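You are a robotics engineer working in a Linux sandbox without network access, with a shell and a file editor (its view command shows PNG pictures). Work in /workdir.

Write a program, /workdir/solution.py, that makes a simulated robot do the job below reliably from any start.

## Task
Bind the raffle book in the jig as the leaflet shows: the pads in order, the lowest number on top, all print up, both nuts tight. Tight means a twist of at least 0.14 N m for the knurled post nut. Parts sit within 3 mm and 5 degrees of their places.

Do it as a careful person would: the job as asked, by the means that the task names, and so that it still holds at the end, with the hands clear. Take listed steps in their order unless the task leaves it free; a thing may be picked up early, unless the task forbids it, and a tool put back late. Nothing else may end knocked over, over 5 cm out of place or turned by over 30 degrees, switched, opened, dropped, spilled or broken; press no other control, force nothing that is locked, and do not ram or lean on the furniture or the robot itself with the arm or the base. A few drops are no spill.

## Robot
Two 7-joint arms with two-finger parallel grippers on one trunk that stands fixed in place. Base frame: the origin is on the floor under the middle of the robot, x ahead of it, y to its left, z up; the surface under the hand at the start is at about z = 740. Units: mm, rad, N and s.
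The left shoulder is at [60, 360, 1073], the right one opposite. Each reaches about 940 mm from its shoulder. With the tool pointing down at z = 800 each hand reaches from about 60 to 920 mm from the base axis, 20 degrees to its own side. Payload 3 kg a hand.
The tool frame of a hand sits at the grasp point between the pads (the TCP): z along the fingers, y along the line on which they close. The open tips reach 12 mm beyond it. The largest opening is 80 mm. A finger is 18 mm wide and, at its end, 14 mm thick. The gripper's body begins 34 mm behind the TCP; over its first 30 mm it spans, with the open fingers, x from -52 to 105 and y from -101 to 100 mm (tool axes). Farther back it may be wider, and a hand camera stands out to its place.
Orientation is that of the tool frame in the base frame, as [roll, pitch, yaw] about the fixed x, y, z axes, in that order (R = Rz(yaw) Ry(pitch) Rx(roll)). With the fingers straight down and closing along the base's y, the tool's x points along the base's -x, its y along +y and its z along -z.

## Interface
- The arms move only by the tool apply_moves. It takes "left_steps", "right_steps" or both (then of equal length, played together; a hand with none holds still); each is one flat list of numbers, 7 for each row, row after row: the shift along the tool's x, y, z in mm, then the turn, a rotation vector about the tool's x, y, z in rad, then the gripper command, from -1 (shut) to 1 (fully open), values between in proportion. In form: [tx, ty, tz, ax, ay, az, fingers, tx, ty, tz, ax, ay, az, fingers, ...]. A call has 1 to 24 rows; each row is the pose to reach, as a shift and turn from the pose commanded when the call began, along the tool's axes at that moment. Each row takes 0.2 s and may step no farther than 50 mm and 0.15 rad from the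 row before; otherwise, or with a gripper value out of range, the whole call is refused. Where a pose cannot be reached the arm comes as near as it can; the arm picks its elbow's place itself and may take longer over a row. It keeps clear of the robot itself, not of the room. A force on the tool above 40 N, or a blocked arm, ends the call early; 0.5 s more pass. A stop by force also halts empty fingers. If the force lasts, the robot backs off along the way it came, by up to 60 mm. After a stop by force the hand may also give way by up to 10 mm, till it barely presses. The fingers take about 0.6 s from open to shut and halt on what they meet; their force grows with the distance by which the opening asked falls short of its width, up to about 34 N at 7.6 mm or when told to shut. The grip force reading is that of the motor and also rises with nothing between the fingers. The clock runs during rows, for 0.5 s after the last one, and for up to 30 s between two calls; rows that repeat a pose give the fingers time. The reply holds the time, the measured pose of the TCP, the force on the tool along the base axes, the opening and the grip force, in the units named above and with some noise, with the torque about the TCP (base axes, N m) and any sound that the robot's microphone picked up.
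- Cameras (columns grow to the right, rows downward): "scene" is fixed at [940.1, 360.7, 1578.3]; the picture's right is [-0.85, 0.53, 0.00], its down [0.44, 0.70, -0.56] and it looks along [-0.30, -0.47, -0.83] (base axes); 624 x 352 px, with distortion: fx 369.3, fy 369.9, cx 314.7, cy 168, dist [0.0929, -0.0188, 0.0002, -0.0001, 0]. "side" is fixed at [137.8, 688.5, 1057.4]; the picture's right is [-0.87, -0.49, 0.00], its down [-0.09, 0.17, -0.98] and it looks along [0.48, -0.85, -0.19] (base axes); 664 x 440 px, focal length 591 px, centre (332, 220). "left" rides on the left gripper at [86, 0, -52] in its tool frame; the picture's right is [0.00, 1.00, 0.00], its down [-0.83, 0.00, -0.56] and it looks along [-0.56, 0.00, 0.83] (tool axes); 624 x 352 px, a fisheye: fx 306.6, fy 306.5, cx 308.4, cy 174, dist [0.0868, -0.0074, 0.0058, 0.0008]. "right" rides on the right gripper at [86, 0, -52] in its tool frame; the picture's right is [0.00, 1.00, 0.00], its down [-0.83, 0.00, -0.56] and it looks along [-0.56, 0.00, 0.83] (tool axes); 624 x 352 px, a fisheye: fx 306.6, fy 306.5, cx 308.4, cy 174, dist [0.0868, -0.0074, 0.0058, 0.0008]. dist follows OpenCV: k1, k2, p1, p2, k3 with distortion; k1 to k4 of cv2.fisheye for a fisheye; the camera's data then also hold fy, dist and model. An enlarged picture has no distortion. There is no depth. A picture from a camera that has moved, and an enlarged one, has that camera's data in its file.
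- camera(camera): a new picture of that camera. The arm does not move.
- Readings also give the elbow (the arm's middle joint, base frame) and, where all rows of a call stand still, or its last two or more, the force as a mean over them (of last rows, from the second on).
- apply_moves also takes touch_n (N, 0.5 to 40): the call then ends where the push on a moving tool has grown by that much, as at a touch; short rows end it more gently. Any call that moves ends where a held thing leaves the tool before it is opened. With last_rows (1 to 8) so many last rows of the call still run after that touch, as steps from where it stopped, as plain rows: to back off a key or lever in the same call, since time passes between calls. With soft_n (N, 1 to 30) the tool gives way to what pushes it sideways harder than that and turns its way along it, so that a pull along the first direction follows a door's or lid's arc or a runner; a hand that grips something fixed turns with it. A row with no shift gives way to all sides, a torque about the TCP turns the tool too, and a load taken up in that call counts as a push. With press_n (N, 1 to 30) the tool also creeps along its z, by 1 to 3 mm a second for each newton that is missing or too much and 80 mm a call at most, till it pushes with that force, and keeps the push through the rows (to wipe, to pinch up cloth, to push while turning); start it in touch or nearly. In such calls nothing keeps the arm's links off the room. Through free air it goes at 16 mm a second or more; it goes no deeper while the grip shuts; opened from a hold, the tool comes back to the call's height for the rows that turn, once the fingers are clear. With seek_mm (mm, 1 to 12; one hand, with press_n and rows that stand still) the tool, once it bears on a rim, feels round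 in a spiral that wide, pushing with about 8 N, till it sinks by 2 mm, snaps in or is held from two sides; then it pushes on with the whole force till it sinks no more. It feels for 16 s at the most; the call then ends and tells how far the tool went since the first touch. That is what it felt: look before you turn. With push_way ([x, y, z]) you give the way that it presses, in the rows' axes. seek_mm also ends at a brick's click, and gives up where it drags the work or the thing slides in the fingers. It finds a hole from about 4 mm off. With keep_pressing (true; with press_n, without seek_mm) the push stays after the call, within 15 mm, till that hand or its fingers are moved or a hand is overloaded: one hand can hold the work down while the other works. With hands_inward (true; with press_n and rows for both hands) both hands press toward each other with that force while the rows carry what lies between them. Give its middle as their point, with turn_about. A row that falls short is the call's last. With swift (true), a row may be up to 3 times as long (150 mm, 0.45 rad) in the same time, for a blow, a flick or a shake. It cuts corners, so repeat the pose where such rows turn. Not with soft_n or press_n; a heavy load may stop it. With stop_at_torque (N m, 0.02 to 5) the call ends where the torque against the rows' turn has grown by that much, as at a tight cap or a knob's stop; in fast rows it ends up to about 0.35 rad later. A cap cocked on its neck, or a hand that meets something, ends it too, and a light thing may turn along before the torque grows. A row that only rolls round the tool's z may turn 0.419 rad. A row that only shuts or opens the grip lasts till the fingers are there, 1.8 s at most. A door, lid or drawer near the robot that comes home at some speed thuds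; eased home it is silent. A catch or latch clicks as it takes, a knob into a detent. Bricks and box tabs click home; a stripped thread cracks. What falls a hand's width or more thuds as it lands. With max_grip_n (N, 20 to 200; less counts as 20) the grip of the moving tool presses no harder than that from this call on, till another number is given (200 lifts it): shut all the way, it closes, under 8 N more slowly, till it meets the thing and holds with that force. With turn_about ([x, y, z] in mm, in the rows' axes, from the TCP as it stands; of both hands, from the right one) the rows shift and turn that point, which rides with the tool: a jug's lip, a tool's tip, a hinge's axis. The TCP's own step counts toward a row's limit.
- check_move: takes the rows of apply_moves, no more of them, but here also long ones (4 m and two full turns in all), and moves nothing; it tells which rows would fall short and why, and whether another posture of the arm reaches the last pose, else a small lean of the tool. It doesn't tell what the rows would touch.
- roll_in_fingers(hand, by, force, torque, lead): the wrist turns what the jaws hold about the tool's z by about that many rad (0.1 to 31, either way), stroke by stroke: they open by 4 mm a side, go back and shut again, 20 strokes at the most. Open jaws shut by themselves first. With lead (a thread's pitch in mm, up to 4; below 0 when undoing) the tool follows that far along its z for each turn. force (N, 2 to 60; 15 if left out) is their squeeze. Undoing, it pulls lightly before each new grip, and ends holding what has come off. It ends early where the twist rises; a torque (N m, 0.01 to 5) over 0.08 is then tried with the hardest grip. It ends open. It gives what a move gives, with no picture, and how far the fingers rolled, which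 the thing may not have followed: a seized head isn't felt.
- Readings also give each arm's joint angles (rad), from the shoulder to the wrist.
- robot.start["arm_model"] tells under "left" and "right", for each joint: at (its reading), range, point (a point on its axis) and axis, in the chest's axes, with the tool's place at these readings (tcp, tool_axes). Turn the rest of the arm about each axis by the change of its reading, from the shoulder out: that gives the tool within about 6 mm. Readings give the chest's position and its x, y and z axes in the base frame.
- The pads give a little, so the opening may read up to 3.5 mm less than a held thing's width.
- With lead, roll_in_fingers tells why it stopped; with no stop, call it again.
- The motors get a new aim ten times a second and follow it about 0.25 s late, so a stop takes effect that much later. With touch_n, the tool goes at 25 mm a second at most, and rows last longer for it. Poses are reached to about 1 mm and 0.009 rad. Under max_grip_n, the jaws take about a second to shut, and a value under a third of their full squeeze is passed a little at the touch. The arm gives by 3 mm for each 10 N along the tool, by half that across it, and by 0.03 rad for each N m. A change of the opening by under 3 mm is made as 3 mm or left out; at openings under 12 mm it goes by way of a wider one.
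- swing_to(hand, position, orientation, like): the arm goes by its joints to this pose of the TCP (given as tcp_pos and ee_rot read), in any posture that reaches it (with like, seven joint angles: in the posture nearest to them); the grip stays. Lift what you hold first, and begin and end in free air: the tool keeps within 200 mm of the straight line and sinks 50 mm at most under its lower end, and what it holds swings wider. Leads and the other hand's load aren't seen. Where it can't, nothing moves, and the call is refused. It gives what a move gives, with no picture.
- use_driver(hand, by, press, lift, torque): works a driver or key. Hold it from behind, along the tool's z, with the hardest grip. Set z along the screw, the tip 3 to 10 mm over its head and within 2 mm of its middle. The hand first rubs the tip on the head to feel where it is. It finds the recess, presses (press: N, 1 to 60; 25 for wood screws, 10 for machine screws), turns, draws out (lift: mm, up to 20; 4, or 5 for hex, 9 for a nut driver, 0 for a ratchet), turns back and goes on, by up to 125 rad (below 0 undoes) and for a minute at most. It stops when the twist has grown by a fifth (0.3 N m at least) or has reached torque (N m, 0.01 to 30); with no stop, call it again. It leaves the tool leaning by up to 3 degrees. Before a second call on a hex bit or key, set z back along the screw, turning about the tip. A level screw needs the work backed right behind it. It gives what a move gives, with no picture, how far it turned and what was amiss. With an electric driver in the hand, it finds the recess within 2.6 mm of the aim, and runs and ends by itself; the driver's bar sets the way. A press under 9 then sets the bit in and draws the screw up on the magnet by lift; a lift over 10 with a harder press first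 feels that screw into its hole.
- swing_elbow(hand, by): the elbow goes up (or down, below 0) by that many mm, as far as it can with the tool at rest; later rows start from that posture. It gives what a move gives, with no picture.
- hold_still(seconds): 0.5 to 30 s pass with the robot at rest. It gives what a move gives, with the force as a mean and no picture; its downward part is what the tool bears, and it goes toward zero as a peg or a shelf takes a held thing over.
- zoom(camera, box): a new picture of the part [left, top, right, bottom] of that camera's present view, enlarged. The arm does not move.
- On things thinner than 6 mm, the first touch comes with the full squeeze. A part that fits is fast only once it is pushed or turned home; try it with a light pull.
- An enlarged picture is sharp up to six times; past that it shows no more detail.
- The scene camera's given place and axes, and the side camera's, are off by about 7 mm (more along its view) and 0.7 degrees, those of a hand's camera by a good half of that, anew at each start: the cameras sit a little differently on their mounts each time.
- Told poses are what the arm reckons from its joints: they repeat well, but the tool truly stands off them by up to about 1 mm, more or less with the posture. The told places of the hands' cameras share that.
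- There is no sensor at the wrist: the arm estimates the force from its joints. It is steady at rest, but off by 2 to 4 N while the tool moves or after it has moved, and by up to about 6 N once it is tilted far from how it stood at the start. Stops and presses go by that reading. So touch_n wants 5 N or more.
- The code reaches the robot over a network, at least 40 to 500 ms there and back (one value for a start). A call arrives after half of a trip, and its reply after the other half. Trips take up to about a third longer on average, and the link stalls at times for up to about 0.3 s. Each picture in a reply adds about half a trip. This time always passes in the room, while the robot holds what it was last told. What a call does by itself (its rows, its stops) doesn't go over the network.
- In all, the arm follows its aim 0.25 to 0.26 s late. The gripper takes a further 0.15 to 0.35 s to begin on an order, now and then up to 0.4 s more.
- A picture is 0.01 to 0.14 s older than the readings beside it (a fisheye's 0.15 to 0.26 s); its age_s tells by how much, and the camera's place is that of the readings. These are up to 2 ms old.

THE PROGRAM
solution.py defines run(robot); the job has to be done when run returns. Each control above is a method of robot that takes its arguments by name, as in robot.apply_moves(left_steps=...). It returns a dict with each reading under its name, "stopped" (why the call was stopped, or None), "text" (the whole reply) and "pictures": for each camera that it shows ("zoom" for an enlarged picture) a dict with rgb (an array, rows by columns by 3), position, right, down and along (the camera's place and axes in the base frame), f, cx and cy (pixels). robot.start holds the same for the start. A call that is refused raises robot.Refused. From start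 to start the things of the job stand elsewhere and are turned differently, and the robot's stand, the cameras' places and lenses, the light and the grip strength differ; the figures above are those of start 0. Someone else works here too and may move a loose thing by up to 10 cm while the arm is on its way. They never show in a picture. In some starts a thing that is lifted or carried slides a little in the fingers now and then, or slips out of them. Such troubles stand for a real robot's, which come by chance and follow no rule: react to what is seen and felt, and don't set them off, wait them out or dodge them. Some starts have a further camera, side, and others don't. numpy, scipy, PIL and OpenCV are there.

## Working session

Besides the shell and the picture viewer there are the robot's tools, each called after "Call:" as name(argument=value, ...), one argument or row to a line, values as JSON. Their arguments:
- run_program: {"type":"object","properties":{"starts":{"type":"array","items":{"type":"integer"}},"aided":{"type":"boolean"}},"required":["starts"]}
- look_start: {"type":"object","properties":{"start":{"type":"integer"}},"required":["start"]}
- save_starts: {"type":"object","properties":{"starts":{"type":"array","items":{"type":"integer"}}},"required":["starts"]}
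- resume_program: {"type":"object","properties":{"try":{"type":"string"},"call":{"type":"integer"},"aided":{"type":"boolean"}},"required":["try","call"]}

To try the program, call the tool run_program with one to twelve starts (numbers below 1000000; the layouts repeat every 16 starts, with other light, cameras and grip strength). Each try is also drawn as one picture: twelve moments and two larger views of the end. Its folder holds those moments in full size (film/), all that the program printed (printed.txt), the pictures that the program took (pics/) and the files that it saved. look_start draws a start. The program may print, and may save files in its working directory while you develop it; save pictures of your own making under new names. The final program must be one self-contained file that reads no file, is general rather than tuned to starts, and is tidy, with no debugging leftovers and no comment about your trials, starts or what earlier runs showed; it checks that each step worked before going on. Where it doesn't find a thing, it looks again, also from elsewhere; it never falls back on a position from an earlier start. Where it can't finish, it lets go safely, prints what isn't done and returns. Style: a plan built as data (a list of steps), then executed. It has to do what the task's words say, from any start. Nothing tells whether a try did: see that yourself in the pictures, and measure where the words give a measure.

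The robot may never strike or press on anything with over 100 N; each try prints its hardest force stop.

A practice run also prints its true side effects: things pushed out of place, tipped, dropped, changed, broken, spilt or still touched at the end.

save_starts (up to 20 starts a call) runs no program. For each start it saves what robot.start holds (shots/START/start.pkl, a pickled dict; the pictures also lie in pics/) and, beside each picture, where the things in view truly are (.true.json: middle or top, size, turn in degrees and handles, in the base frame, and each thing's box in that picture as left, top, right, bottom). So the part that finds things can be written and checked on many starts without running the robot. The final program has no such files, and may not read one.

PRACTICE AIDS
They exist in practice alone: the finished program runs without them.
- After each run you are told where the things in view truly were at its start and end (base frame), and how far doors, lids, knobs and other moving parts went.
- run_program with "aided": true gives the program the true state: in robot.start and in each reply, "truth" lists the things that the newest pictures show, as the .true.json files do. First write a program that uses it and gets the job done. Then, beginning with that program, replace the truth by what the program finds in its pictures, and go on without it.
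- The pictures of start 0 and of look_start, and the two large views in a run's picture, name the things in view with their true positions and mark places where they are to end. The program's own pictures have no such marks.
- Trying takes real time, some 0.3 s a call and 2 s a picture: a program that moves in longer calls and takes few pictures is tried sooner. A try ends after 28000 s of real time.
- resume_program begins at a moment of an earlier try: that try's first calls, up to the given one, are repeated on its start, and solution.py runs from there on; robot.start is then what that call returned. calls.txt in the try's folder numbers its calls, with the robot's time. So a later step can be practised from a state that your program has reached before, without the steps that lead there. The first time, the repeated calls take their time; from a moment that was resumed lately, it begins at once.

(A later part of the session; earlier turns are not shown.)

```bash
cd /workdir && cat src/c_sight.py src/d_arms.py
```

```text
# --------------------------------------------------------------------- sight


def tones(rgb):
    log = np.log(np.maximum(rgb, 0) + 8)
    return np.stack([log.mean(-1), log[..., 0] - log[..., 1], log[..., 2] - log[..., 1]], -1)


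def likeness(tone, middle, spread):
    return np.exp(-0.5 * np.square((tone - np.float32(middle)) / np.float32(spread)).sum(-1))


def table_tone(rgb):
    tone = tones(rgb[::4, ::4].astype(np.float32)).reshape(-1, 3)
    green = (tone[:, 1] < -0.08) & (tone[:, 2] < 0.0)
    return np.median(tone[green] if green.any() else tone, axis=0)


class Lens:
    """What is learnt about one hand's camera: its true seat on its mount, and how it sees the table."""

    def __init__(self):
        self.seat = np.eye(4)
        self.table = None


class View:
    """An enlarged picture with the poses of the camera and the tool that took it, and the tool's opening."""

    def __init__(self, picture, lens, tool, opening):
        self.lens, self.tool, self.opening = lens, tool, opening
        self.rgb = cv2.GaussianBlur(np.asarray(picture["rgb"], np.float32), (0, 0), 0.7)
        self.focal, self.centre = picture["f"], np.array([picture["cx"], picture["cy"]]) - 0.5
        axes = np.array([picture["right"], picture["down"], picture["along"]]).T
        self.told = shift(*picture["position"]) @ turn(*Rotation.from_matrix(axes).as_rotvec())
        if lens.table is None:
            lens.table = table_tone(self.rgb)

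    @property
    def camera(self):
        return self.told @ self.lens.seat

    def pixels(self, points):
        local = carried(inverse(self.camera), points)
        return local[..., :2] / np.maximum(local[..., 2:], 1e-3) * self.focal + self.centre

    def shows(self, pixels, margin=0):
        return ((pixels >= margin) & (pixels <= np.array(self.rgb.shape[1::-1]) - 1 - margin)).all(-1)

    def unhidden(self, pixels):
        """Which pixels show the room and not the hand itself."""
        mask = np.ones(self.rgb.shape[:2], np.uint8)
        for low, high in hand_boxes(self.opening)[:5]:
            corners = self.pixels(carried(self.tool, lattice(*zip(low - 3, high + 3))))
            cv2.fillConvexPoly(mask, cv2.convexHull(np.clip(corners, -9999, 9999).astype(np.int32)), 0)
        column, row = np.moveaxis(np.clip(pixels, 0, np.array(mask.shape[::-1]) - 1).astype(int), -1, 0)
        return self.shows(pixels) & (mask[row, column] > 0)

    def sample(self, pixels):
        grid = np.clip(pixels, -9, 9999).astype(np.float32)
        grid = grid.reshape(-1, grid.shape[-2], 2)
        rgb = cv2.remap(self.rgb, grid, None, cv2.INTER_LINEAR, borderMode=cv2.BORDER_REPLICATE)
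        return rgb.reshape(pixels.shape[:-1] + (3,))

    def tone(self, rgb):
        return tones(rgb) - self.lens.table

    def likeness(self, colour, points):
        pixels = self.pixels(points)
        return likeness(self.tone(self.sample(pixels)), *COLOURS[colour]) * self.shows(pixels)


CELL = 2.0
FIELD = np.stack(np.meshgrid(np.arange(230, 981, CELL), np.arange(-640, 561, CELL), indexing="ij"), -1)


def field_at(z):
    """The work area as a grid of points at one height."""
    return np.dstack([FIELD, np.full(FIELD.shape[:2], z)])


def footprint(size, angle, grow):
    """A mask, in cells, of a thing lying at that angle."""
    n = math.ceil((math.hypot(*size[:2]) / 2 + 14) / CELL)
    x, y = np.mgrid[-n:n + 1, -n:n + 1] * CELL
    if size[0] == size[1]:
        return (np.hypot(x, y) <= size[0] / 2 + grow).astype(np.float32)
    along, across = x * math.cos(angle) + y * math.sin(angle), y * math.cos(angle) - x * math.sin(angle)
    return ((abs(along) <= size[0] / 2 + grow) & (abs(across) <= size[1] / 2 + grow)).astype(np.float32)


def sightings(view, thing, heights, farthest):
    """Rough poses of patches with the thing's colour and shape, as (score, pose), the best first."""
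    found = []
    angles = [0.0] if thing.kind == "nut" else np.arange(0, math.pi, math.pi / 36)
    for z in heights:
        points = field_at(z)
        rows, columns = np.nonzero(view.shows(view.pixels(points)))
        if not rows.size:
            continue
        points = points[rows.min():rows.max() + 1, columns.min():columns.max() + 1]
        like = np.minimum(1.5 * view.likeness(thing.colour, points), 1).astype(np.float32)
        scores = []
        for angle in angles:
            face = footprint(thing.size, angle, -1)
            rim = footprint(thing.size, angle, 9) - footprint(thing.size, angle, 3)
            kernel = face / face.sum() - rim / rim.sum()
            scores.append(cv2.filter2D(like, -1, kernel, borderType=cv2.BORDER_CONSTANT))
        best, which = np.max(scores, 0) * (points[..., 0] < farthest), np.argmax(scores, 0)
        for _ in range(3):
            cell = np.unravel_index(best.argmax(), best.shape)
            pose = shift(*points[cell]) @ turn(z=angles[which[cell]]) @ shift(z=-thing.size[2])
            found.append((float(best[cell]), pose))
            best[length(points - points[cell]) < 0.3 * thing.size[0] + 8] = 0
    return sorted((item for item in found if item[0] > 0.2), key=lambda item: -item[0])


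def match_edge(view, edge, pose, reach):
    """Look across one edge of a thing, up to reach mm each way, for the border of its colour.

    Gives the edge's points in view, their normals in the picture, the pixels found and how sure each is.
    """
    eye = carried(inverse(pose), place(view.camera))
    point, along, out = edge.trace(eye).transpose(1, 0, 2)
    flank = edge.depth * (unit(eye - point) * out).sum(-1)
    at = view.pixels(carried(pose, point))
    keep = view.shows(at, 4) & ((flank < 1.0) | (reach < 1.3))
    if not keep.any():
        return np.zeros((0, 3)), np.zeros((0, 2)), np.zeros((0, 2)), np.zeros(0)
    points, at = carried(pose, point[keep]), at[keep]
    tangent = unit(view.pixels(carried(pose, point + 0.1 * along))[keep] - at)
    normal = tangent[:, ::-1] * [1, -1]
    normal *= np.sign(((view.pixels(carried(pose, point + 0.1 * out))[keep] - at) * normal).sum(-1))[:, None]
    per_mm = view.focal / np.median(carried(inverse(view.camera), points)[:, 2])
    far = max(3, round(reach * per_mm))
    window = int(np.clip(0.4 * far, 2, max(2, (4 if isinstance(edge, Outline) else 1.5) * per_mm)))
    steps = np.arange(-far - window, far + window + 2) - 0.5
    line = at[:, None] + steps[:, None] * normal[:, None]
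    profile = sum(view.sample(line + side * tangent[:, None]) for side in (-1, 0, 1)) / 3
    total = np.cumsum(np.pad(profile, ((0, 0), (1, 0), (0, 0))), axis=1)
    means = (total[:, window:] - total[:, :-window]) / window
    inner, outer = means[:, :-window], means[:, window:]
    contrast = length(inner - outer)
    middle, spread = COLOURS[edge.colour]
    tone_in, tone_out = view.tone(inner), view.tone(outer)
    akin = likeness(tone_in, middle, spread) > 0.1
    if akin.any():
        middle = np.median(tone_in[akin], axis=0)
    like_in, like_out = (likeness(t, middle, np.multiply(spread, 1.3)) for t in (tone_in, tone_out))
    offset = np.arange(-far - 1, far + 2)
    sure = np.minimum(1.5 * like_in, 1) * (1 - 0.75 * like_out) * contrast ** 2 / (contrast ** 2 + 12 ** 2)
    peak = (contrast >= np.roll(contrast, 1, 1)) & (contrast > np.roll(contrast, -1, 1)) & (abs(offset) <= far)
    best = np.clip((sure * peak * (1 - 0.4 * (offset / far) ** 2)).argmax(1), 1, len(offset) - 2)
    rows = np.arange(len(at))
    before, top, after = (contrast[rows, best + i] for i in (-1, 0, 1))
    fine = np.clip(0.5 * (before - after) / np.minimum(before - 2 * top + after, -1e-6), -0.5, 0.5)
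    return points, normal, at + (offset[best] + fine)[:, None] * normal, (sure * peak)[rows, best]


@dataclass
class Fit:
    """A pose, and for each kind of edge in view the share of its points that were found there."""
    pose: np.ndarray
    support: dict

    def share(self, name):
        return self.support.get(name, 0.0)

    @property
    def weakest(self):
        return min(self.support.values(), default=0.0)


NARROW = (3, 2, 1.2, 0.8, 0.8)
MEDIUM, WIDE = (5, 4) + NARROW, (16, 12, 8, 5) + NARROW
SEAT = (5, 5, 5, 0.01, 0.01, 0.01)


def fit(edges, views, guess, reaches=WIDE, freedom=FREE, reseat=False):
    """Move the guess till the edges lie on those in the views; with reseat, also the camera on its mount."""
    pose, lens = guess, views[0].lens
    stiffness = 1 / np.square(freedom + SEAT)
    support = {}
    for reach in reaches:
        matches = [(view, edge.name, *match_edge(view, edge, pose, reach)) for view in views for edge in edges
                   if reach < 6 or getattr(edge, "radius", 9) > 6 or len(edges) < 3]
        matches = [(view, name, carried(inverse(pose), points), *rest) for view, name, points, *rest in matches]
        for _ in range(3):
            normal_matrix = np.diag(stiffness)
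            stray = inverse(guess) @ pose
            pull = stiffness * np.r_[place(stray), rotvec(stray), place(lens.seat), rotvec(lens.seat)]
            support = {}
            for view, name, points, normal, found, sure in matches:
                in_camera = inverse(view.camera) @ pose
                local = carried(in_camera, points)
                scale = view.focal / np.maximum(local[:, 2], 1.0)
                miss = ((view.pixels(carried(pose, points)) - found) * normal).sum(-1)
                way = np.c_[normal, -(normal * local[:, :2]).sum(-1) * scale / view.focal] * scale[:, None]
                own = way @ in_camera[:3, :3]
                slopes = np.c_[own, np.cross(points, own), -way * reseat, -np.cross(local, way) * reseat]
                slack = np.maximum(0.3 * reach * scale, 0.7)
                weight = sure * (sure > 0.08) / (1 + (miss / slack) ** 2) ** 2 / (0.5 * slack) ** 2
                normal_matrix += slopes.T @ (slopes * weight[:, None])
                pull += slopes.T @ (miss * weight)
                support.setdefault(name, []).extend((sure > 0.12) & (abs(miss) < np.maximum(0.4 * scale, 1.0)))
            step = -np.linalg.solve(normal_matrix, pull)
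            pose = pose @ shift(*step[:3]) @ turn(*step[3:6])
            if reseat:
                lens.seat = lens.seat @ shift(*step[6:9]) @ turn(*step[9:])
    return Fit(pose, {name: float(np.mean(hits)) for name, hits in support.items() if hits})

# ---------------------------------------------------------------------- arms


class Trouble(Exception):
    """Something did not go as meant; the step can be tried again."""


SHOULDER = np.array([60.0, 360.0, 0.0])
REACH, WRIST_BACK, WRIST_ASIDE = 712.0, 207.0, 88.0
TWIST_LIMIT = 2.62
ROW_SHIFT, ROW_TURN, ROW_ROLL, ROWS_PER_CALL = 40.0, 0.14, 0.4, 22
FULL_OPENING = 80.0
TOUCH = 6.0
LIGHT_GRIP, FULL_GRIP = 20.0, 200.0
SCATTER = np.diag(np.square([0.32] * 3 + [0.003] * 3))
UNSURE = np.diag(np.square([2.0] * 3 + [0.01] * 3))
CAMERA = shift(86, 0, -52) @ turn(y=-0.595)


def upright(yaw):
    """The tool with its fingers straight down."""
    return turn(z=yaw) @ DOWN


def lean_of(tool):
    """The rotation vector that tips a tool from straight down to its pose."""
    return unit(np.cross([0, 0, -1], tool[:3, 2])) * slope(DOWN @ tool)


def raised(pose, by):
    return shift(z=by) @ pose


def adjoint(pose):
    rotation = pose[:3, :3]
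    return np.block([[rotation, np.cross(place(pose), rotation.T).T], [np.zeros((3, 3)), rotation]])


class Arm:
    """One arm, its gripper and its camera.

    Rows count from the commanded pose, which is never told. aim is the estimate of it, kept by a Kalman
    filter from the readings, which scatter round it; doubt is that estimate's covariance.
    """

    def __init__(self, robot, side):
        self.robot, self.side = robot, side
        self.sign = 1 if side == "left" else -1
        start = robot.start
        self.shoulder = start["chest position"] + SHOULDER * [1, self.sign, 1] @ np.array(start["chest axes"])
        self.fisheye = start["pictures"][side]
        self.lens = Lens()
        self.jig = None
        self.rest(start)
        self.opening = self.width

    def read(self, reply):
        self.pose = shift(*reply[f"{self.side}_tcp_pos"])
        self.pose[:3, :3] = Rotation.from_euler("xyz", reply[f"{self.side}_ee_rot"]).as_matrix()
        self.width = reply[f"{self.side}_width"]

    def rest(self, reply):
        """Take in a reply after which the commanded pose is known only from the reading."""
        self.read(reply)
        self.aim, self.doubt = self.pose, UNSURE

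    def follow(self, reply, goal):
        """Take in a reply to rows that ran to their end."""
        self.read(reply)
        carry = adjoint(inverse(goal) @ self.aim)
        doubt = carry @ self.doubt @ carry.T
        miss = np.r_[place(inverse(goal) @ self.pose), rotvec(inverse(goal) @ self.pose)]
        if miss @ np.linalg.solve(doubt + SCATTER, miss) > 40:
            return self.rest(reply)
        gain = doubt @ np.linalg.inv(doubt + SCATTER)
        mend = gain @ miss
        self.aim, self.doubt = goal @ shift(*mend[:3]) @ turn(*mend[3:]), doubt - gain @ doubt + SCATTER / 200

    def azimuth(self, point):
        return math.atan2(point[1] - self.shoulder[1], point[0] - self.shoulder[0])

    def middle_yaw(self, point):
        """The tool's yaw at a point when the last joint is in the middle of its range."""
        return self.azimuth(point) - self.sign * math.pi / 4

    def twist(self, tool):
        yaw = heading(turn(*-lean_of(tool)) @ tool @ DOWN)
        return wrapped(yaw - self.middle_yaw(place(tool)))

    def stretch(self, tool):
        wrist = place(tool) - WRIST_BACK * tool[:3, 2] - self.shoulder
        along = wrist @ tool[:3, 2]
        return math.hypot(along, length(wrist - along * tool[:3, 2]) - WRIST_ASIDE)

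    def reaches(self, tool):
        return self.stretch(tool) < REACH and abs(self.twist(tool)) < TWIST_LIMIT

    def path(self, goal, stride):
        """Poses from the aim to the goal, turning the way round that the last joint allows."""
        first, last = (np.r_[place(pose), lean_of(pose), self.twist(pose) + self.middle_yaw(place(pose))]
                       for pose in (self.aim, goal))
        way = last - first
        count = max(1, length(way[:3]) / stride, (1.6 * length(way[3:6]) + abs(way[6])) / ROW_TURN)
        return [shift(*at[:3]) @ turn(*at[3:6]) @ upright(at[6])
                for at in np.linspace(first, last, math.ceil(count) + 1)[1:]]

    def play(self, poses, **options):
        """Run through poses; gives the reason of an early stop, or None."""
        for first in range(0, len(poses), ROWS_PER_CALL):
            batch = poses[first:first + ROWS_PER_CALL]
            steps = [inverse(self.aim) @ pose for pose in batch]
            fingers = 2 * min(self.opening / FULL_OPENING, 1.0) - 1
            rows = [float(value) for step in steps for value in (*place(step), *rotvec(step), fingers)]
            reply = self.robot.apply_moves(**{f"{self.side}_steps": rows}, **options)
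            if reply["stopped"]:
                self.rest(reply)
                if "left the tool" in reply["stopped"]:
                    raise Trouble("the part slipped out of the fingers")
                return reply["stopped"]
            self.follow(reply, batch[-1])
        return None

    def drive(self, poses):
        """Run through poses to their end."""
        stop = self.play(poses)
        if stop:
            raise Trouble(f"the {self.side} arm was stopped: {stop}")

    def go(self, goal, stride=ROW_SHIFT):
        """Move through free air."""
        for _ in range(3):
            self.drive(self.path(goal, stride) + [goal])
            off = inverse(goal) @ self.pose
            if length(place(off)) < 3 and length(rotvec(off)) < 0.02:
                return
        raise Trouble(f"the {self.side} arm falls short of its goal")

    def feel(self, goal, stride, touch=TOUCH):
        """Move till the goal or a touch; gives how far short of the goal the tool has stopped."""
        stop = self.play(self.path(goal, stride), touch_n=touch)
        return length(place(goal) - place(self.pose)) if stop else 0.0

    def seek(self, width):
        """Press down and feel round till the held part sinks in."""
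        self.play([self.aim] * 2, press_n=8, seek_mm=width)
        self.aim, self.doubt = self.pose, UNSURE

    def roll(self, angle, sink=0.0):
        """Shift along the tool's z, then turn about it."""
        start = self.aim @ shift(z=sink)
        self.drive([start @ turn(z=part) for part in np.sign(angle) * span(0, abs(angle), ROW_ROLL)])

    def grip(self, opening, force=FULL_GRIP):
        self.opening = opening
        self.play([self.aim] * 2, max_grip_n=force)

    def rise(self, z, stride=ROW_SHIFT):
        if place(self.aim)[2] < z - 2:
            self.go(raised(self.aim, z - place(self.aim)[2]), stride)

    def travel(self, goal, height):
        """Go to a pose, crossing the table no lower than that height."""
        if length((place(goal) - place(self.aim))[:2]) > 6 or length(rotvec(inverse(self.aim) @ goal)) > 0.1:
            self.rise(height)
            if place(goal)[2] < height - 2:
                self.go(raised(goal, height - place(goal)[2]))
        self.go(goal)

    def look(self, points):
        """An enlarged picture that takes in these points."""
        lens = self.fisheye
        local = carried(inverse(self.pose @ CAMERA), points)
        angle = np.arctan2(length(local[:, :2]), local[:, 2])
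        radius = lens["f"] * angle * (1 + lens["dist"][0] * angle ** 2)
        pixels = radius[:, None] * unit(local[:, [1, 0]] * [1, -1]) + [lens["cx"], lens["cy"]]
        low, high = pixels.min(0) - 12, pixels.max(0) + 12
        size = np.array(lens["rgb"].shape[1::-1])
        top, bottom = np.clip(low[1], 0, size[1] - 20), np.clip(high[1], 20, size[1])
        half = max(55, (high[0] - low[0]) / 2, *(abs(row - (top + bottom) / 2) for row in (low[1], high[1])))
        half = min(half, 260)
        middle = np.clip((low[0] + high[0]) / 2, half, size[0] - half)
        box = [int(value) for value in (middle - half, top, middle + half, bottom)]
        picture = self.robot.zoom(camera=self.side, box=box)["pictures"]["zoom"]
        return View(picture, self.lens, self.pose, self.width)

    def viewpoint(self, target, distance, yaw=0.0, tilt=0.595, aside=0.0):
        """A tool pose from which the camera looks at the target, leaned toward the shoulder if need be.

        yaw counts from the arm's azimuth, toward the roomier side; at the default tilt the camera looks down.
        """
        azimuth = self.azimuth(target)
        camera = shift(*target) @ upright(azimuth - self.sign * yaw) @ turn(aside, tilt) @ turn(y=-0.595)
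        tool = camera @ shift(z=-distance) @ inverse(CAMERA)
        across = np.array([math.sin(azimuth), -math.cos(azimuth), 0])
        for lean in np.arange(0, 0.9, 0.05):
            leaned = about(target, turn(*lean * across)) @ tool
            if self.reaches(leaned):
                return leaned
        return None
```

```bash
cd /workdir && cat src/e_room.py
```

```text
# ---------------------------------------------------------- room for the hand

LOW_THINGS, LYING_LEAVES = 12.0, 20.0


@functools.cache
def hand_points(opening):
    """Points on the underside and the flanks of the hand, in the tool frame."""
    points = []
    for low, high in hand_boxes(opening):
        xs, ys = span(low[0], high[0], 4.5), span(low[1], high[1], 4.5)
        layers = span(low[2], high[2], 20)
        points += [lattice(xs, ys, high[2:]), lattice(xs[[0, -1]], ys, layers), lattice(xs, ys[[0, -1]], layers)]
    return np.vstack(points)


def cells(points):
    index = np.rint((points[..., :2] - FIELD[0, 0]) / CELL).astype(int)
    return tuple(np.moveaxis(np.clip(index, 0, np.array(FIELD.shape[:2]) - 1), -1, 0))


def under(pose, half_x, half_y):
    """The cells that lie under a rectangle."""
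    local = (FIELD - place(pose)[:2]) @ turn(z=heading(pose))[:2, :2]
    return (abs(local) <= (half_x, half_y)).all(-1)


class Ground:
    """How high the loose things stand over the table, cell by cell, as the pictures last showed it."""

    def __init__(self):
        self.heights = np.full(FIELD.shape[:2], np.nan)

    def note(self, view, table, leaves):
        """Take in a picture from above; leaves are the colours of the flat parts that still lie about."""
        pixels = view.pixels(field_at(table + 8))
        seen = view.unhidden(pixels)
        tone = view.tone(view.sample(pixels))
        heights = np.where(likeness(tone, *COLOURS["table"]) > 0.005, 0, LOW_THINGS).astype(np.uint8)
        for colour in leaves:
            patch = (likeness(tone, *COLOURS[colour]) > 0.15).astype(np.uint8)
            patch = cv2.morphologyEx(patch, cv2.MORPH_OPEN, np.ones((3, 3), np.uint8))
            heights[cv2.morphologyEx(patch, cv2.MORPH_CLOSE, np.ones((5, 5), np.uint8)) > 0] = LYING_LEAVES
        self.heights[seen] = cv2.medianBlur(heights, 3)[seen]

    def leaflet_foot(self, jig):
        """The x at which the leaflet begins: the first long stretch behind the jig with no bare table."""
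        band = self.heights[:, abs(FIELD[0, :, 1] - place(jig)[1]) < 190]
        taken, seen = (band > 0).sum(1), np.isfinite(band).sum(1)
        walled = (taken > 85) & (taken > 0.9 * seen) & (FIELD[:, 0, 0] > place(jig)[0] + 100)
        return FIELD[walled.argmax(), 0, 0] if walled.any() else FIELD[-1, 0, 0]


class Relief:
    """The heights of all that the hand has to keep clear of."""

    def __init__(self, heights):
        self.heights = heights.astype(np.float32)
        self.grown = cv2.dilate(self.heights, cv2.getStructuringElement(cv2.MORPH_ELLIPSE, (7, 7)))

    def clash(self, points):
        """How deep these points reach into things, and into the margin round them."""
        index = cells(points)
        return [float(np.max(heights[index] - points[:, 2], initial=0)) for heights in (self.heights, self.grown)]


# -------------------------------------------------------------------- grasps

LEAF_OFFSET = 8.0
POST_GRIP = 60.0
TIP_GAP = 0.8


@dataclass(frozen=True)
class Grasp:
    """A way to take a part: the tool's pose in the part's frame, and the width that it closes on."""
    hold: np.ndarray
    width: float
    opening: float
    cost: float


def leaned_hold(thing, at, pitch, roll, gap):
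    """The hold at that place, leaned, with its lowest fingertip gap mm over the part's underside.

    Gives None if a finger would not reach far enough down the part's flank.
    """
    width, thickness = thing.size[1:]
    tool = at @ turn(roll, pitch)
    tips = carried(tool, lattice((-7, 0, 7), (-width / 2, width / 2), (FINGERTIP,)))
    lift = gap - tips[:, 2].min()
    bite = thickness - lift - tips[2:4, 2].max()
    if bite < min(3.0, thickness / 2):
        return None
    contact = tool[:3, 2] * (FINGERTIP - bite / 2)
    return shift(-contact[0], -contact[1], lift) @ tool


@functools.cache
def grasps(thing):
    """All ways to take a part, the plainest first."""
    found = []
    if thing.kind == "board":
        for x, quarter, pitch in itertools.product(POSTS, range(4), np.arange(-3, 4) * 0.1):
            hold = shift(x, HOLE_Y, POST_GRIP) @ upright(quarter * math.pi / 2) @ turn(y=pitch)
            found.append(Grasp(hold, 2 * POST_RADIUS, 30, 3 * (quarter % 2 == 0) + 20 * abs(pitch)))
        return sorted(found, key=lambda grasp: grasp.cost)
    width = thing.size[1]
    if thing.kind == "nut":
        places = [(upright(yaw), 0) for yaw in np.arange(24) * math.tau / 24]
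        rolls, gaps, openings = (0,), (1.5,), (width + 14, width + 7)
    else:
        offsets = (LEAF_OFFSET, -8, 24, -24, 38, -38, 50, -50, 58, -58)
        places = [(upright(yaw) @ shift(x), abs(x - LEAF_OFFSET) / 12) for yaw in (0, math.pi) for x in offsets]
        rolls, gaps, openings = np.arange(-6, 7) * 0.045, (TIP_GAP, -2.5, -5.5, -8.5), (width + 13,)
    for (at, base), pitch, roll in itertools.product(places, np.arange(-7, 8) * 0.08, rolls):
        for gap in gaps:
            hold = leaned_hold(thing, at, pitch, roll, gap)
            if hold is not None:
                cost = base + 14 * abs(pitch) + 45 * abs(roll) + 0.5 * (gaps[0] - gap)
                found += [Grasp(hold, width, opening, cost + 2 * i) for i, opening in enumerate(openings)]
                break
    return sorted(found, key=lambda grasp: grasp.cost)


def fit_for_mounting(thing, hold, seat):
    """Whether a part held like this can go straight to its seat on the back board."""
    if thing.kind == "board":
        return True
    lean = slope(DOWN @ hold)
    if thing.kind == "nut":
        return lean < 0.07 and length(place(hold)[:2]) < 3.0
    tips = carried(hold, lattice((-7, 7), (-thing.size[1] / 2, thing.size[1] / 2), (FINGERTIP,)))
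    posts = lattice(POSTS, (HOLE_Y,), span(0, POST_TOP, 3))
    posts = carried(inverse(seat @ hold), posts)[:, None]
    low, high = hand_boxes(thing.size[1] + 13).transpose(1, 0, 2)
    fouled = ((posts > low - POST_RADIUS - 0.5) & (posts < high + POST_RADIUS + 0.5)).all(-1).any()
    return lean < 0.12 and abs(hold[0, 3]) < 26 and tips[:, 2].min() > -2.0 and not fouled



def is_home(thing, off, slack=1):
    """Whether a part, whose pose is given in its seat's frame, sits in that seat."""
    askew = {"nut": 0.0, "strip": wrapped(2 * heading(off)) / 2}.get(thing.kind, heading(off))
    misses = length(place(off)[:2]) / 2.5, abs(off[2, 3]) / 3.2, slope(off) / 0.03, abs(askew) / 0.05
    return max(misses) < slack


def is_threaded(thing, in_book, seat):
    """Whether a part, whose pose is given in the back board's frame, has the posts in its holes."""
    if thing.kind in ("board", "nut"):
        return is_home(thing, inverse(seat) @ in_book, slack=2)
    holes = carried(in_book, lattice(POSTS, (thing.hole_y,), (0,)))
    misses = np.hypot(abs(holes[:, 0]) - POSTS[1], holes[:, 1] - HOLE_Y)
    return misses.max() < 5 and holes[:, 2].max() < POST_TOP
```

```bash
cd /workdir && head -c 29000 src/f_work.py
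```

```text
# ---------------------------------------------------------------------- plan


@dataclass(frozen=True)
class Step:
    """What to do, by the named method of the Binder; seat is the part's pose in the back board's frame."""
    title: str
    action: str
    thing: Thing = None
    seat: np.ndarray = None


PADS_FROM_BELOW = ("orange", "blue", "green", "pink", "yellow", "white")
THREAD_LENGTH = 4.0


def make_plan():
    plan = [Step("find the jig", "survey"), Step("lay the back board in the jig", "lay_in", BOARD, shift())]
    level = BOARD.size[2]
    for thing in (*map(pad, PADS_FROM_BELOW), COVER, STRIP):
        plan.append(Step(f"thread the {thing.name} on the posts", "thread", thing, shift(0, HOLE_Y - thing.hole_y, level)))
        level += thing.size[2]
    seats = {side: shift(x, HOLE_Y, level) for side, x in zip(("left", "right"), POSTS)}
    for side, seat in seats.items():
        plan += [Step(f"put a nut on the {side} post", "put_on", NUT, raised(seat, THREAD_LENGTH)),
                 Step(f"tighten the {side} nut", "tighten", NUT, seat)]
    plan.append(Step("make sure that the left nut is still tight", "tighten", NUT, seats["left"]))
    return plan


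# ---------------------------------------------------------------------- work

TABLE_GUESS = 740.0
TRIES = 10
HOVER = 50.0
RELAY_COST = 12.0

# Distance, yaw, tilt and sideways tilt of the views of the jig; x, y and yaw of the views of the table.
CALIBRATION_VIEWS = ((380, 0, 0.595, 0), (250, 0, 0, 0), (250, 0, 0.5, 0.45), (250, 0, 0.5, -0.45),
                     (250, -1.5, 0.2, 0), (250, 1.5, 0.7, 0), (250, 3.0, 0.1, 0), (200, 1.6, 0, 0))
OVERVIEWS = ((600, 170, 0.0), (640, 60, 1.2), (460, 330, -0.8), (740, 260, 0.5), (420, 100, 2.0))

# The back board enters with one corner first, which is then drawn against the fences. Each row gives that
# corner's distance from its place along and across the board, its height, and the board's roll and pitch.
BOARD_ENTRY = ((3, 3, 12, 0.165, 0.066), (3, 3, 2.5, 0.165, 0.066), (-1, 3, 2.5, 0.165, 0.066),
               (-1, 3, 2.5, 0.165, 0), (0, -0.7, 2.5, 0.165, 0), (0, -1, 1.5, 0, 0))
NUDGES = ((0, 0), (0, 0), (1.2, 0), (-1.2, 0), (0, 1.2), (0, -1.2))

# The jaws meet a nut on eight flats. While it runs free they stay shut on two of these. Once it is seated its
# corners force them apart, which takes a twist of 7.9 mm times the grip: 0.2 N m or more at the full grip.
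FLAT = math.tau / 8
RUN_DOWN, PULL_UP = (7 / 3 * FLAT, 7 / 3 * FLAT, 4 / 3 * FLAT), (FLAT / 6,) * 12
TWITCH, FORCED_APART = 0.2, 0.55
NUT_OPENING, NUT_PRESS, STROKES = 30.0, 1.0, 18


@dataclass
class Load:
    """A part in a hand: the tool's pose in the part's frame, and where the part was taken from."""
    arm: Arm
    thing: Thing
    hold: np.ndarray
    origin: np.ndarray

    @property
    def pose(self):
        return self.arm.pose @ inverse(self.hold)


def pushed_open(widths):
    """Whether the jaws sank onto a pair of flats and were then forced apart; reads no more widths than it must."""
    widest, narrowest = -math.inf, math.inf
    for width in widths:
        if width > narrowest + FORCED_APART:
            return True
        widest = max(widest, width)
        if width < widest - FORCED_APART:
            narrowest = min(narrowest, width)
    return False


class Binder:
    """Carries out the steps, and keeps what is known of the work."""

    def __init__(self, robot, plan):
        self.robot = robot
        self.arms = [Arm(robot, side) for side in ("left", "right")]
        self.loose = [step.thing for step in plan if step.action in ("lay_in", "thread", "put_on")]
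        self.mounted, self.load, self.shunned, self.setbacks, self.pressed = [], None, [], 0, False
        self.ground = Ground()
        self.table, self.jig, self.leaflet = TABLE_GUESS, None, FIELD[-1, 0, 0]
        self.overviews, self.last_seen = [], {}

    # ---- moving about

    @property
    def post_top(self):
        return self.table + JIG_HEIGHT + POST_TOP

    @property
    def clear_height(self):
        return self.post_top + 45

    def park(self, arm):
        home = shift(480, arm.sign * 480, self.table + 280) @ upright(0)
        if length(place(arm.aim) - place(home)) > 20:
            arm.travel(home, self.clear_height)

    def send(self, arm, goal, opening=FULL_OPENING):
        """Move an empty hand to a pose, with the other out of its way."""
        if goal is None:
            raise Trouble(f"the {arm.side} hand cannot get there")
        for other in self.arms:
            if other is not arm:
                self.park(other)
        if length(place(goal) - place(arm.aim)) > 6:
            arm.rise(min(self.clear_height, place(goal)[2]))
        arm.opening = opening
        arm.travel(goal, self.clear_height)

    def nearest_arm(self, point):
        return min(self.arms, key=lambda arm: length(arm.shoulder - point))

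    def relief(self, without=None):
        """The heights round the work; without is a (thing, pose) that is about to be taken."""
        heights = self.table + np.nan_to_num(self.ground.heights, nan=LOW_THINGS)
        if without:
            thing, pose = without
            own = under(pose, thing.size[0] / 2 + 4, thing.size[1] / 2 + 4)
            if thing is NUT:
                own = length(FIELD - place(pose)[:2]) < thing.size[0] / 2 + 4
            heights[own] = np.minimum(heights[own], max(self.table, place(pose)[2] - LOW_THINGS))
        top = place(self.jig)[2]
        heights[under(self.jig, 106, 51)] = top
        heights[under(self.jig, 84, 36) & ~under(self.jig, 44, 36)] = top + FENCE_HEIGHT
        for step in self.mounted:
            size = step.thing.size
            heights[under(self.jig @ step.seat, size[0] / 2 + 1, size[1] / 2 + 1)] = top + step.seat[2, 3] + size[2]
        if self.mounted:
            for x in POSTS:
                heights[under(self.jig @ shift(x, HOLE_Y), 4, 4)] = self.post_top
        return Relief(np.maximum(heights, self.table + LEAFLET_RISE * (FIELD[..., 0] - self.leaflet + 3)))

    # ---- looking

    @property
    def fresh_yaw(self):
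        """Turns the hand anew after each setback, so that it looks from elsewhere."""
        return (0.0, 1.0, -0.8, 1.8)[self.setbacks % 4]

    def look_down(self, arm, spot, distance, radius, yaw=0.0):
        self.send(arm, arm.viewpoint(spot, distance, yaw))
        view = arm.look(spot + np.outer((-radius, 0, radius), arm.pose[:3, 1]))
        self.ground.note(view, self.table, {thing.colour for thing in self.loose if thing is not NUT})
        return view

    def overview(self, arm, x, y, yaw):
        view = self.look_down(arm, np.array([x, arm.sign * y, self.table + 10]), 420, 400, yaw)
        self.overviews.append(view)
        return view

    def calibrate(self, arm, rough):
        """Learn from views of the jig how this hand's camera sits; gives whether the jig is really there."""
        views = []
        for spot in CALIBRATION_VIEWS:
            tool = arm.viewpoint(place(rough), *spot)
            if tool is not None and place(tool)[2] > self.clear_height - 10:
                self.send(arm, tool)
                views.append(arm.look(JIG.corners(rough, 12)))
        if len(views) < 3:
            return False
        arm.lens.seat = np.eye(4)
        found = fit(JIG.edges, views, rough, WIDE, LEVEL, reseat=True)
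        found = fit(JIG.edges, views, found.pose, NARROW, LEVEL, reseat=True)
        arm.jig = found.pose
        return found.share("outline") > 0.4 and found.share("screws") > 0.25

    def leads(self, thing):
        """Spots where a part may lie: where it was last seen, then what old and new overviews show."""
        if thing.name in self.last_seen:
            yield self.last_seen[thing.name]
        heights = [self.table + thing.size[2] + lift for lift in (0, LOW_THINGS)]
        fresh = ([self.overview(arm, *spot)] for spot in OVERVIEWS for arm in self.arms)
        for views in itertools.chain([self.overviews[-2:]], fresh):
            found = [item for view in views for item in sightings(view, thing, heights, self.leaflet)]
            tried = []
            for _, rough in sorted(found, key=lambda item: -item[0]):
                if len(tried) < 2 and all(length(place(rough) - spot) > 60 for spot in tried):
                    tried.append(place(rough))
                    yield place(rough)

    def is_sound(self, thing, found):
        """Whether a fit shows that part, and not one that is already bound in."""
        bound = any(step.thing is thing and length(place(self.jig @ step.seat) - place(found.pose)) < 20
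                    for step in self.mounted)
        height = place(found.pose)[2] - self.table
        return found.weakest > 0.45 and -6 < height < 100 and not bound

    def identify(self, view, thing):
        """The best fit of a part to what a view from above shows, or None."""
        fits = []
        heights = [self.table + thing.size[2] + lift for lift in (0, LOW_THINGS, 35, 60, 85)]
        for _, rough in sightings(view, thing, heights, self.leaflet)[:6]:
            flips = [shift()] if thing.kind in ("nut", "strip") else [shift(), FLIP]
            fits += [fit(thing.edges, [view], rough @ flip, WIDE, thing.freedom) for flip in flips]
            sound = [found for found in fits if self.is_sound(thing, found)]
            if sound:
                return max(sound, key=lambda found: sum(found.support.values())).pose
        return None

    def find(self, thing):
        for spot in self.leads(thing):
            spot = np.array([*spot[:2], self.table + 15])
            pose = self.identify(self.look_down(self.nearest_arm(spot), spot, 270, 175, self.fresh_yaw), thing)
            if pose is not None:
                self.last_seen[thing.name] = place(pose)
                return levelled(pose)
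        raise Trouble(f"the {thing.name} is nowhere to be seen")

    def view_book(self, arm, tool):
        """Look at the jig from over that pose of the tool; gives the view and the jig's pose in it."""
        self.send(arm, raised(tool, self.post_top + 34 - place(tool)[2]))
        view = arm.look(JIG.corners(arm.jig, 4))
        return view, fit(JIG.edges, [view], arm.jig, NARROW, LEVEL).pose

    def aim_point(self, arm, step, hold, seat):
        """A seat's pose as this hand's camera sees it from the mounting posture."""
        view, jig = self.view_book(arm, self.jig @ seat @ hold)
        if step.thing is BOARD:
            return jig @ seat
        posts, freedom = ([seat[0, 3]], SHIFTING) if step.thing is NUT else (POSTS, SLIDING)
        edges = post_flanks(min(seat[2, 3] + 2, POST_TOP - 11), posts) + post_tips(posts)
        found = fit(edges, [view], jig, NARROW, freedom)
        if found.share("posts") > 0.3 and length(place(found.pose) - place(jig)) < 3:
            return found.pose @ seat
        if step.thing is NUT:
            return jig @ seat
        raise Trouble("the posts are not where they belong")

    def inspect(self, arm, step, tool):
        """Look at a part in the book; gives its pose, and that pose in the frame of its seat."""
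        thing = step.thing
        view, jig = self.view_book(arm, tool)
        guess = raised(jig @ step.seat, THREAD_LENGTH / 2 if step.action == "tighten" else 0)
        found = fit(thing.edges, [view], guess, MEDIUM, thing.freedom)
        if found.share("outline") < 0.4:
            raise Trouble(f"the {thing.name} is not to be seen in the book")
        return found.pose, inverse(jig @ step.seat) @ found.pose

    def regard_load(self):
        """See how the held part really sits in the fingers."""
        load = self.load
        view = load.arm.look(load.thing.corners(load.pose, 3))
        if load.thing is NUT:
            spin = turn(z=heading(load.hold))
            found = fit(nut_face("shaded brass"), [view], load.pose @ spin, MEDIUM, BETWEEN_JAWS)
            found.pose = found.pose @ inverse(spin)
        else:
            found = fit(load.thing.edges, [view], load.pose, WIDE, load.thing.freedom)
        if found.share("outline") < 0.35:
            raise Trouble(f"the {load.thing.name} does not sit in the fingers as expected")
        load.hold = inverse(found.pose) @ view.tool
        return load.hold

    # ---- taking and setting down

    def mounting_seat(self, arm, step, hold):
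        """The part's seat, turned to suit, if this hand can mount it with this hold; else None."""
        turns = {"nut": np.arange(8) * FLAT, "strip": (0, math.pi)}.get(step.thing.kind, (0,))
        seats = [step.seat @ turn(z=angle) for angle in turns]
        for seat in sorted(seats, key=lambda seat: abs(arm.twist(self.jig @ seat @ hold))):
            tool = self.jig @ seat @ hold
            if arm.reaches(tool) and arm.reaches(raised(tool, 90)) and fit_for_mounting(step.thing, hold, seat):
                return seat
        return None

    def choose_grasp(self, step, pose):
        """The best (arm, grasp) for a part that lies in that pose."""
        relief = self.relief((step.thing, pose))
        best, lowest = None, math.inf
        for grasp in grasps(step.thing):
            if grasp.cost >= lowest:
                break
            tool = pose @ grasp.hold
            for arm in self.arms:
                if not (arm.reaches(tool) and arm.reaches(raised(tool, 100))):
                    continue
                hard, soft = relief.clash(carried(tool, hand_points(grasp.opening)))
                cost = grasp.cost + 6 * hard + min(0.4 * soft, 5)
                cost += (arm.stretch(tool) / REACH) ** 4 + 0.3 * abs(arm.twist(tool))
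                cost += 8 * sum(arm is other and grasp is failed for other, failed in self.shunned)
                if cost < lowest and self.mounting_seat(arm, step, grasp.hold) is None:
                    cost += RELAY_COST
                if cost < lowest:
                    best, lowest = (arm, grasp), cost
        if lowest > 70:
            raise Trouble(f"no hand can get at the {step.thing.name}")
        return best

    def take(self, arm, thing, pose, grasp):
        """Pick a part up and lift it clear."""
        self.send(arm, raised(pose @ grasp.hold, HOVER), grasp.opening)
        view = arm.look(thing.corners(pose, 12))
        found = fit(thing.edges, [view], pose, WIDE, thing.freedom)
        if found.weakest < 0.3 or length(thing.corners(found.pose) - thing.corners(pose)).max() > 8:
            raise Trouble(f"the {thing.name} no longer lies where it was seen")
        pose = levelled(found.pose)
        tool = pose @ grasp.hold
        self.shunned.append((arm, grasp))
        arm.go(raised(tool, 24), 20)
        short = arm.feel(tool, 3)
        if short > 2.5:
            raise Trouble(f"the fingers met something beside the {thing.name}")
        if short:
            arm.go(raised(arm.aim, 0.8))
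        arm.grip(0)
        if not grasp.width - 4 < arm.width < grasp.width + 3:
            raise Trouble(f"the fingers did not close on the {thing.name}")
        self.shunned.pop()
        self.pressed = False
        self.load = Load(arm, thing, inverse(found.pose) @ arm.pose, pose)
        arm.go(raised(arm.aim, 20), 8)

    def carry(self, pose):
        """Bring the held part over a pose."""
        floor = self.post_top + 14 if self.mounted else self.table + 45
        goal = raised(pose, max(0.0, floor - place(pose)[2])) @ self.load.hold
        self.load.arm.travel(goal, place(goal)[2])

    def release(self):
        load, self.load = self.load, None
        self.last_seen[load.thing.name] = place(load.pose)
        load.arm.grip(30 if load.thing is BOARD else min(load.arm.width + 14, FULL_OPENING))
        load.arm.go(raised(load.arm.aim, 20), 10)

    def free_spot(self, step):
        """A pose on the bare table where the held part can be left to be taken more squarely, or None."""
        arm, thing, hold = self.load.arm, self.load.thing, self.load.hold
        relief, points = self.relief(), hand_points(round(arm.width) + 14)
        taken = (relief.heights > self.table + 1).astype(np.float32)
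        middle = place(self.jig)[:2] - (150, 0)
        options = []
        for yaw in heading(self.jig) + np.array([0, 0.5, -0.5]):
            room = footprint((thing.size[0] + 20, thing.size[1] + (20 if thing is NUT else 50)), yaw, 0)
            free = cv2.filter2D(taken, -1, room, borderType=cv2.BORDER_REPLICATE) < 0.5
            spots = FIELD[::5, ::5][free[::5, ::5]]
            options += [(length(spot - middle) + 60 * abs(yaw - heading(self.jig)), *spot, yaw) for spot in spots]
        plain = [(other, grasp.hold) for grasp in grasps(thing) for other in self.arms
                 if grasp.cost < 4 and slope(DOWN @ grasp.hold) < 0.01
                 and self.mounting_seat(other, step, grasp.hold) is not None]
        for _, x, y, yaw in sorted(options)[:400]:
            for extra in np.arange(8) * FLAT if thing is NUT else (0, math.pi):
                pose = shift(x, y, self.table) @ turn(z=yaw + extra)
                hand = carried(pose @ hold, points)
                hand[:, 2] += max(0.0, self.table - hand[:, 2].min())
                if arm.reaches(pose @ hold) and relief.clash(hand)[1] < 1 and any(
                        other.reaches(pose @ square) and relief.clash(carried(pose @ square, points))[1] < 1
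                        for other, square in plain):
                    return pose
        return None

    def set_down(self, pose):
        arm, hold = self.load.arm, self.load.hold
        self.carry(pose)
        arm.go(raised(pose, 22) @ hold)
        if not arm.feel(raised(pose, 9) @ hold, 4):
            arm.feel(raised(pose, -1.5) @ hold, 1.5)
        self.release()

    def set_aside(self, step):
        """Leave the held part on a free spot, or else where it came from."""
        spot = self.free_spot(step)
        self.set_down(self.load.origin if spot is None else spot)

    # ---- mounting

    def lower_between_fences(self, step, goal):
        arm = self.load.arm
        corner = np.array([-arm.sign * BOARD.size[0] / 2, -BOARD.size[1] / 2, 0])
        poses = [goal @ shift(arm.sign * along, across, height) @ about(corner, turn(x=roll) @ turn(y=-arm.sign * pitch))
                 for along, across, height, roll, pitch in BOARD_ENTRY]
        for _ in range(3):
            arm.go(raised(poses[0], 4) @ self.load.hold, 15)
            hold = self.regard_load()
            arm.go(poses[0] @ hold)
            if not arm.feel(poses[1] @ hold, 1.5):
                for pose in poses[2:]:
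                    arm.drive(arm.path(pose @ hold, 2.0))
                if arm.feel(raised(goal, -1) @ hold, 1.0) < 3:
                    return
            arm.go(raised(arm.aim, 14), 5)
        raise Trouble("the back board does not go in between the fences")

    def slide_down_posts(self, step, goal):
        arm = self.load.arm
        tips = POST_TOP - step.seat[2, 3]
        for nudge in NUDGES:
            hold = self.load.hold
            tool = goal @ shift(*nudge) @ hold
            arm.go(raised(tool, tips + 4))
            if not arm.feel(raised(tool, tips - 10), 1.5):
                moved = hold @ inverse(self.regard_load())
                if slope(moved) < 0.035 and moved[2, 3] < 2.5:
                    if not arm.feel(raised(tool, 3), 5) and arm.feel(raised(tool, -1), 1.0) < 3:
                        return
            arm.go(raised(tool, tips + 12), 6)
            if not fit_for_mounting(step.thing, self.regard_load(), inverse(self.jig) @ goal):
                break
        raise Trouble(f"the {step.thing.name} does not go down the posts")

    def set_on_post(self, step, goal):
        arm = self.load.arm
        tip = POST_TOP - step.seat[2, 3]
        for _ in range(3):
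            tool = goal @ self.load.hold
            arm.go(raised(tool, tip + 4))
            if arm.feel(raised(tool, -1), 1.0) > tip / 2:
                arm.seek(4)
            self.regard_load()
            if place(self.load.pose)[2] - place(goal)[2] < tip / 2:
                return
            arm.go(raised(arm.aim, 8), 4)
            if not fit_for_mounting(NUT, self.regard_load(), step.seat):
                break
        raise Trouble("the nut does not go on its post")

    def bring(self, step, insert):
        """Fetch a part and put it in its seat by insert; gives whether it is there."""
        thing = step.thing
        pose = self.find(thing)
        in_book = inverse(self.jig) @ pose
        if is_threaded(thing, in_book, step.seat) and not self.pressed:
            return self.press_home(step, in_book)
        arm, grasp = self.choose_grasp(step, pose)
        hides_posts = self.mounted and length(place(in_book)[:2]) < 110 and thing.corners(in_book)[:, 2].max() > 25
        seat = None if hides_posts else self.mounting_seat(arm, step, grasp.hold)
        goal = None if seat is None else self.aim_point(arm, step, grasp.hold, seat)
        self.take(arm, thing, pose, grasp)
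        if seat is not None:
            self.carry(goal)
        hold = self.regard_load()
        if seat is None or not fit_for_mounting(thing, hold, seat):
            self.set_aside(step)
            return False
        insert(step, goal)
        self.release()
        return self.confirm(arm, step, arm.aim)

    def press_home(self, step, in_book):
        """Push down a part that has slipped onto the posts; gives whether it is then in its seat."""
        thing = step.thing
        arm = self.nearest_arm(place(self.jig @ step.seat))
        spot = shift(math.copysign(14, in_book[2, 0] * in_book[0, 0]), HOLE_Y - 9, step.seat[2, 3] + thing.size[2])
        tools = [self.jig @ spot @ upright(yaw) @ shift(z=-FINGERTIP) for yaw in (0, math.pi)]
        tool = min(tools, key=lambda tool: abs(arm.twist(tool)))
        self.pressed = True
        if thing is not NUT and not is_home(thing, inverse(step.seat) @ in_book):
            above = raised(tool, self.post_top + 30 - place(tool)[2])
            self.send(arm, above, 0)
            arm.feel(tool, 3, 2 * TOUCH)
            arm.go(above, 10)
        return self.confirm(arm, step, tool)

    def confirm(self, arm, step, tool):
        """Whether a part is seen in its seat; if so it counts as mounted from now on."""
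        if not is_home(step.thing, self.inspect(arm, step, tool)[1]):
            return False
        self.mounted.append(step)
        self.loose.remove(step.thing)
        self.last_seen.pop(step.thing.name)
        return True

    def stroke(self, arm, force, angles):
        """Turn the open hand back, grip the nut and turn it on; yields the jaws' width as it goes."""
        back = sum(RUN_DOWN) / 2 - arm.twist(arm.aim)
        if back > 0.05:
            arm.grip(NUT_OPENING, force)
            arm.roll(-back / 2, -NUT_PRESS)
            arm.roll(-back / 2)
        arm.grip(0, force)
        yield arm.width
        for number, angle in enumerate(angles):
            arm.roll(angle, 0.0 if number else NUT_PRESS)
            yield arm.width

    # ---- the plan's actions; each gives whether its step is done

    def survey(self, step):
        """Look over the table, find the jig, and learn by it how each hand's camera sits."""
        for spot in OVERVIEWS:
            views = [self.overview(arm, *spot) for arm in self.arms]
            found = [item for view in views for item in sightings(view, JIG, [self.table + JIG_HEIGHT], self.leaflet)]
            for _, rough in sorted(found, key=lambda item: -item[0])[:2]:
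                rough = rough if rough[0, 1] > 0 else rough @ FLIP
                if all(self.calibrate(arm, rough) for arm in reversed(self.arms)):
                    self.jig = self.arms[1].jig
                    self.table = np.mean([place(arm.jig)[2] for arm in self.arms]) - JIG_HEIGHT
                    self.leaflet = self.ground.leaflet_foot(self.jig)
                    return True
        raise Trouble("the jig is nowhere to be seen")

    def lay_in(self, step):
        return self.bring(step, self.lower_between_fences)

    def thread(self, step):
        return self.bring(step, self.slide_down_posts)

    def put_on(self, step):
        return self.bring(step, self.set_on_post)

    def tighten(self, step):
        """Run a nut down with a light grip, then pull it up with the full grip."""
        spot = place(self.jig @ step.seat)
        arm = self.nearest_arm(spot)
        nut, _ = self.inspect(arm, step, shift(*spot) @ upright(arm.middle_yaw(spot) + self.fresh_yaw))
        height = place(arm.jig @ step.seat)[2] + FINGERTIP + NUT_PRESS + 1.5
        tool = shift(*place(nut)[:2], height) @ upright(arm.middle_yaw(spot) + sum(RUN_DOWN) / 2)
        arm.opening = NUT_OPENING
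        arm.go(raised(tool, 24))
        if arm.feel(tool, 3) > 2:
            raise Trouble("the fingers met something beside the nut")
        for _ in range(STROKES):
            widths = list(self.stroke(arm, LIGHT_GRIP, RUN_DOWN))
            if min(widths) < NUT.size[0] - 4:
                raise Trouble("the fingers did not close on the nut")
            if np.diff(widths).max() > TWITCH and pushed_open(self.stroke(arm, FULL_GRIP, PULL_UP)):
                arm.grip(NUT_OPENING)
                arm.go(raised(arm.aim, 20), 10)
                return is_home(NUT, self.inspect(arm, step, arm.aim)[1])
        raise Trouble("the nut does not come tight")

    # ---- carrying out a step

    def let_go(self, step):
        """Put down whatever is still held, and draw the hands up."""
        if self.load:
            self.last_seen[self.load.thing.name] = place(self.load.pose)
            self.load.arm.grip(0)
            if self.load.arm.width > 3:
                self.set_aside(step)
            self.load = None
        for arm in self.arms:
            if not arm.opening:
                arm.grip(min(arm.width + 12, FULL_OPENING))
            arm.rise(self.clear_height, 20)

    def carry_out(self, step):
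        """Try a step till it is done; gives whether it is."""
        self.shunned, self.setbacks, self.pressed, troubled = [], 0, False, False
        for _ in range(TRIES):
            try:
                if troubled:
                    self.let_go(step)
                troubled = False
                if getattr(self, step.action)(step):
                    return True
            except (Trouble, self.robot.Refused) as trouble:
                print(f"{step.title}: {trouble}")
                self.setbacks, troubled = self.setbacks + 1, True
        return False

    def withdraw(self, step):
        """Let go of everything and take both hands clear of the work."""
        for _ in range(3):
            try:
                self.let_go(step)
                for arm in self.arms:
                    self.park(arm)
                return
            except (Trouble, self.robot.Refused) as trouble:
                print(f"take the hands clear: {trouble}")
        print("not done: take the hands clear")


def run(robot):
    steps = make_plan()
    binder = Binder(robot, steps)
    while steps and binder.carry_out(steps[0]):
        steps.pop(0)
    binder.withdraw(steps[0] if steps else None)
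    for step in steps:
        print(f"not done: {step.title}")
```

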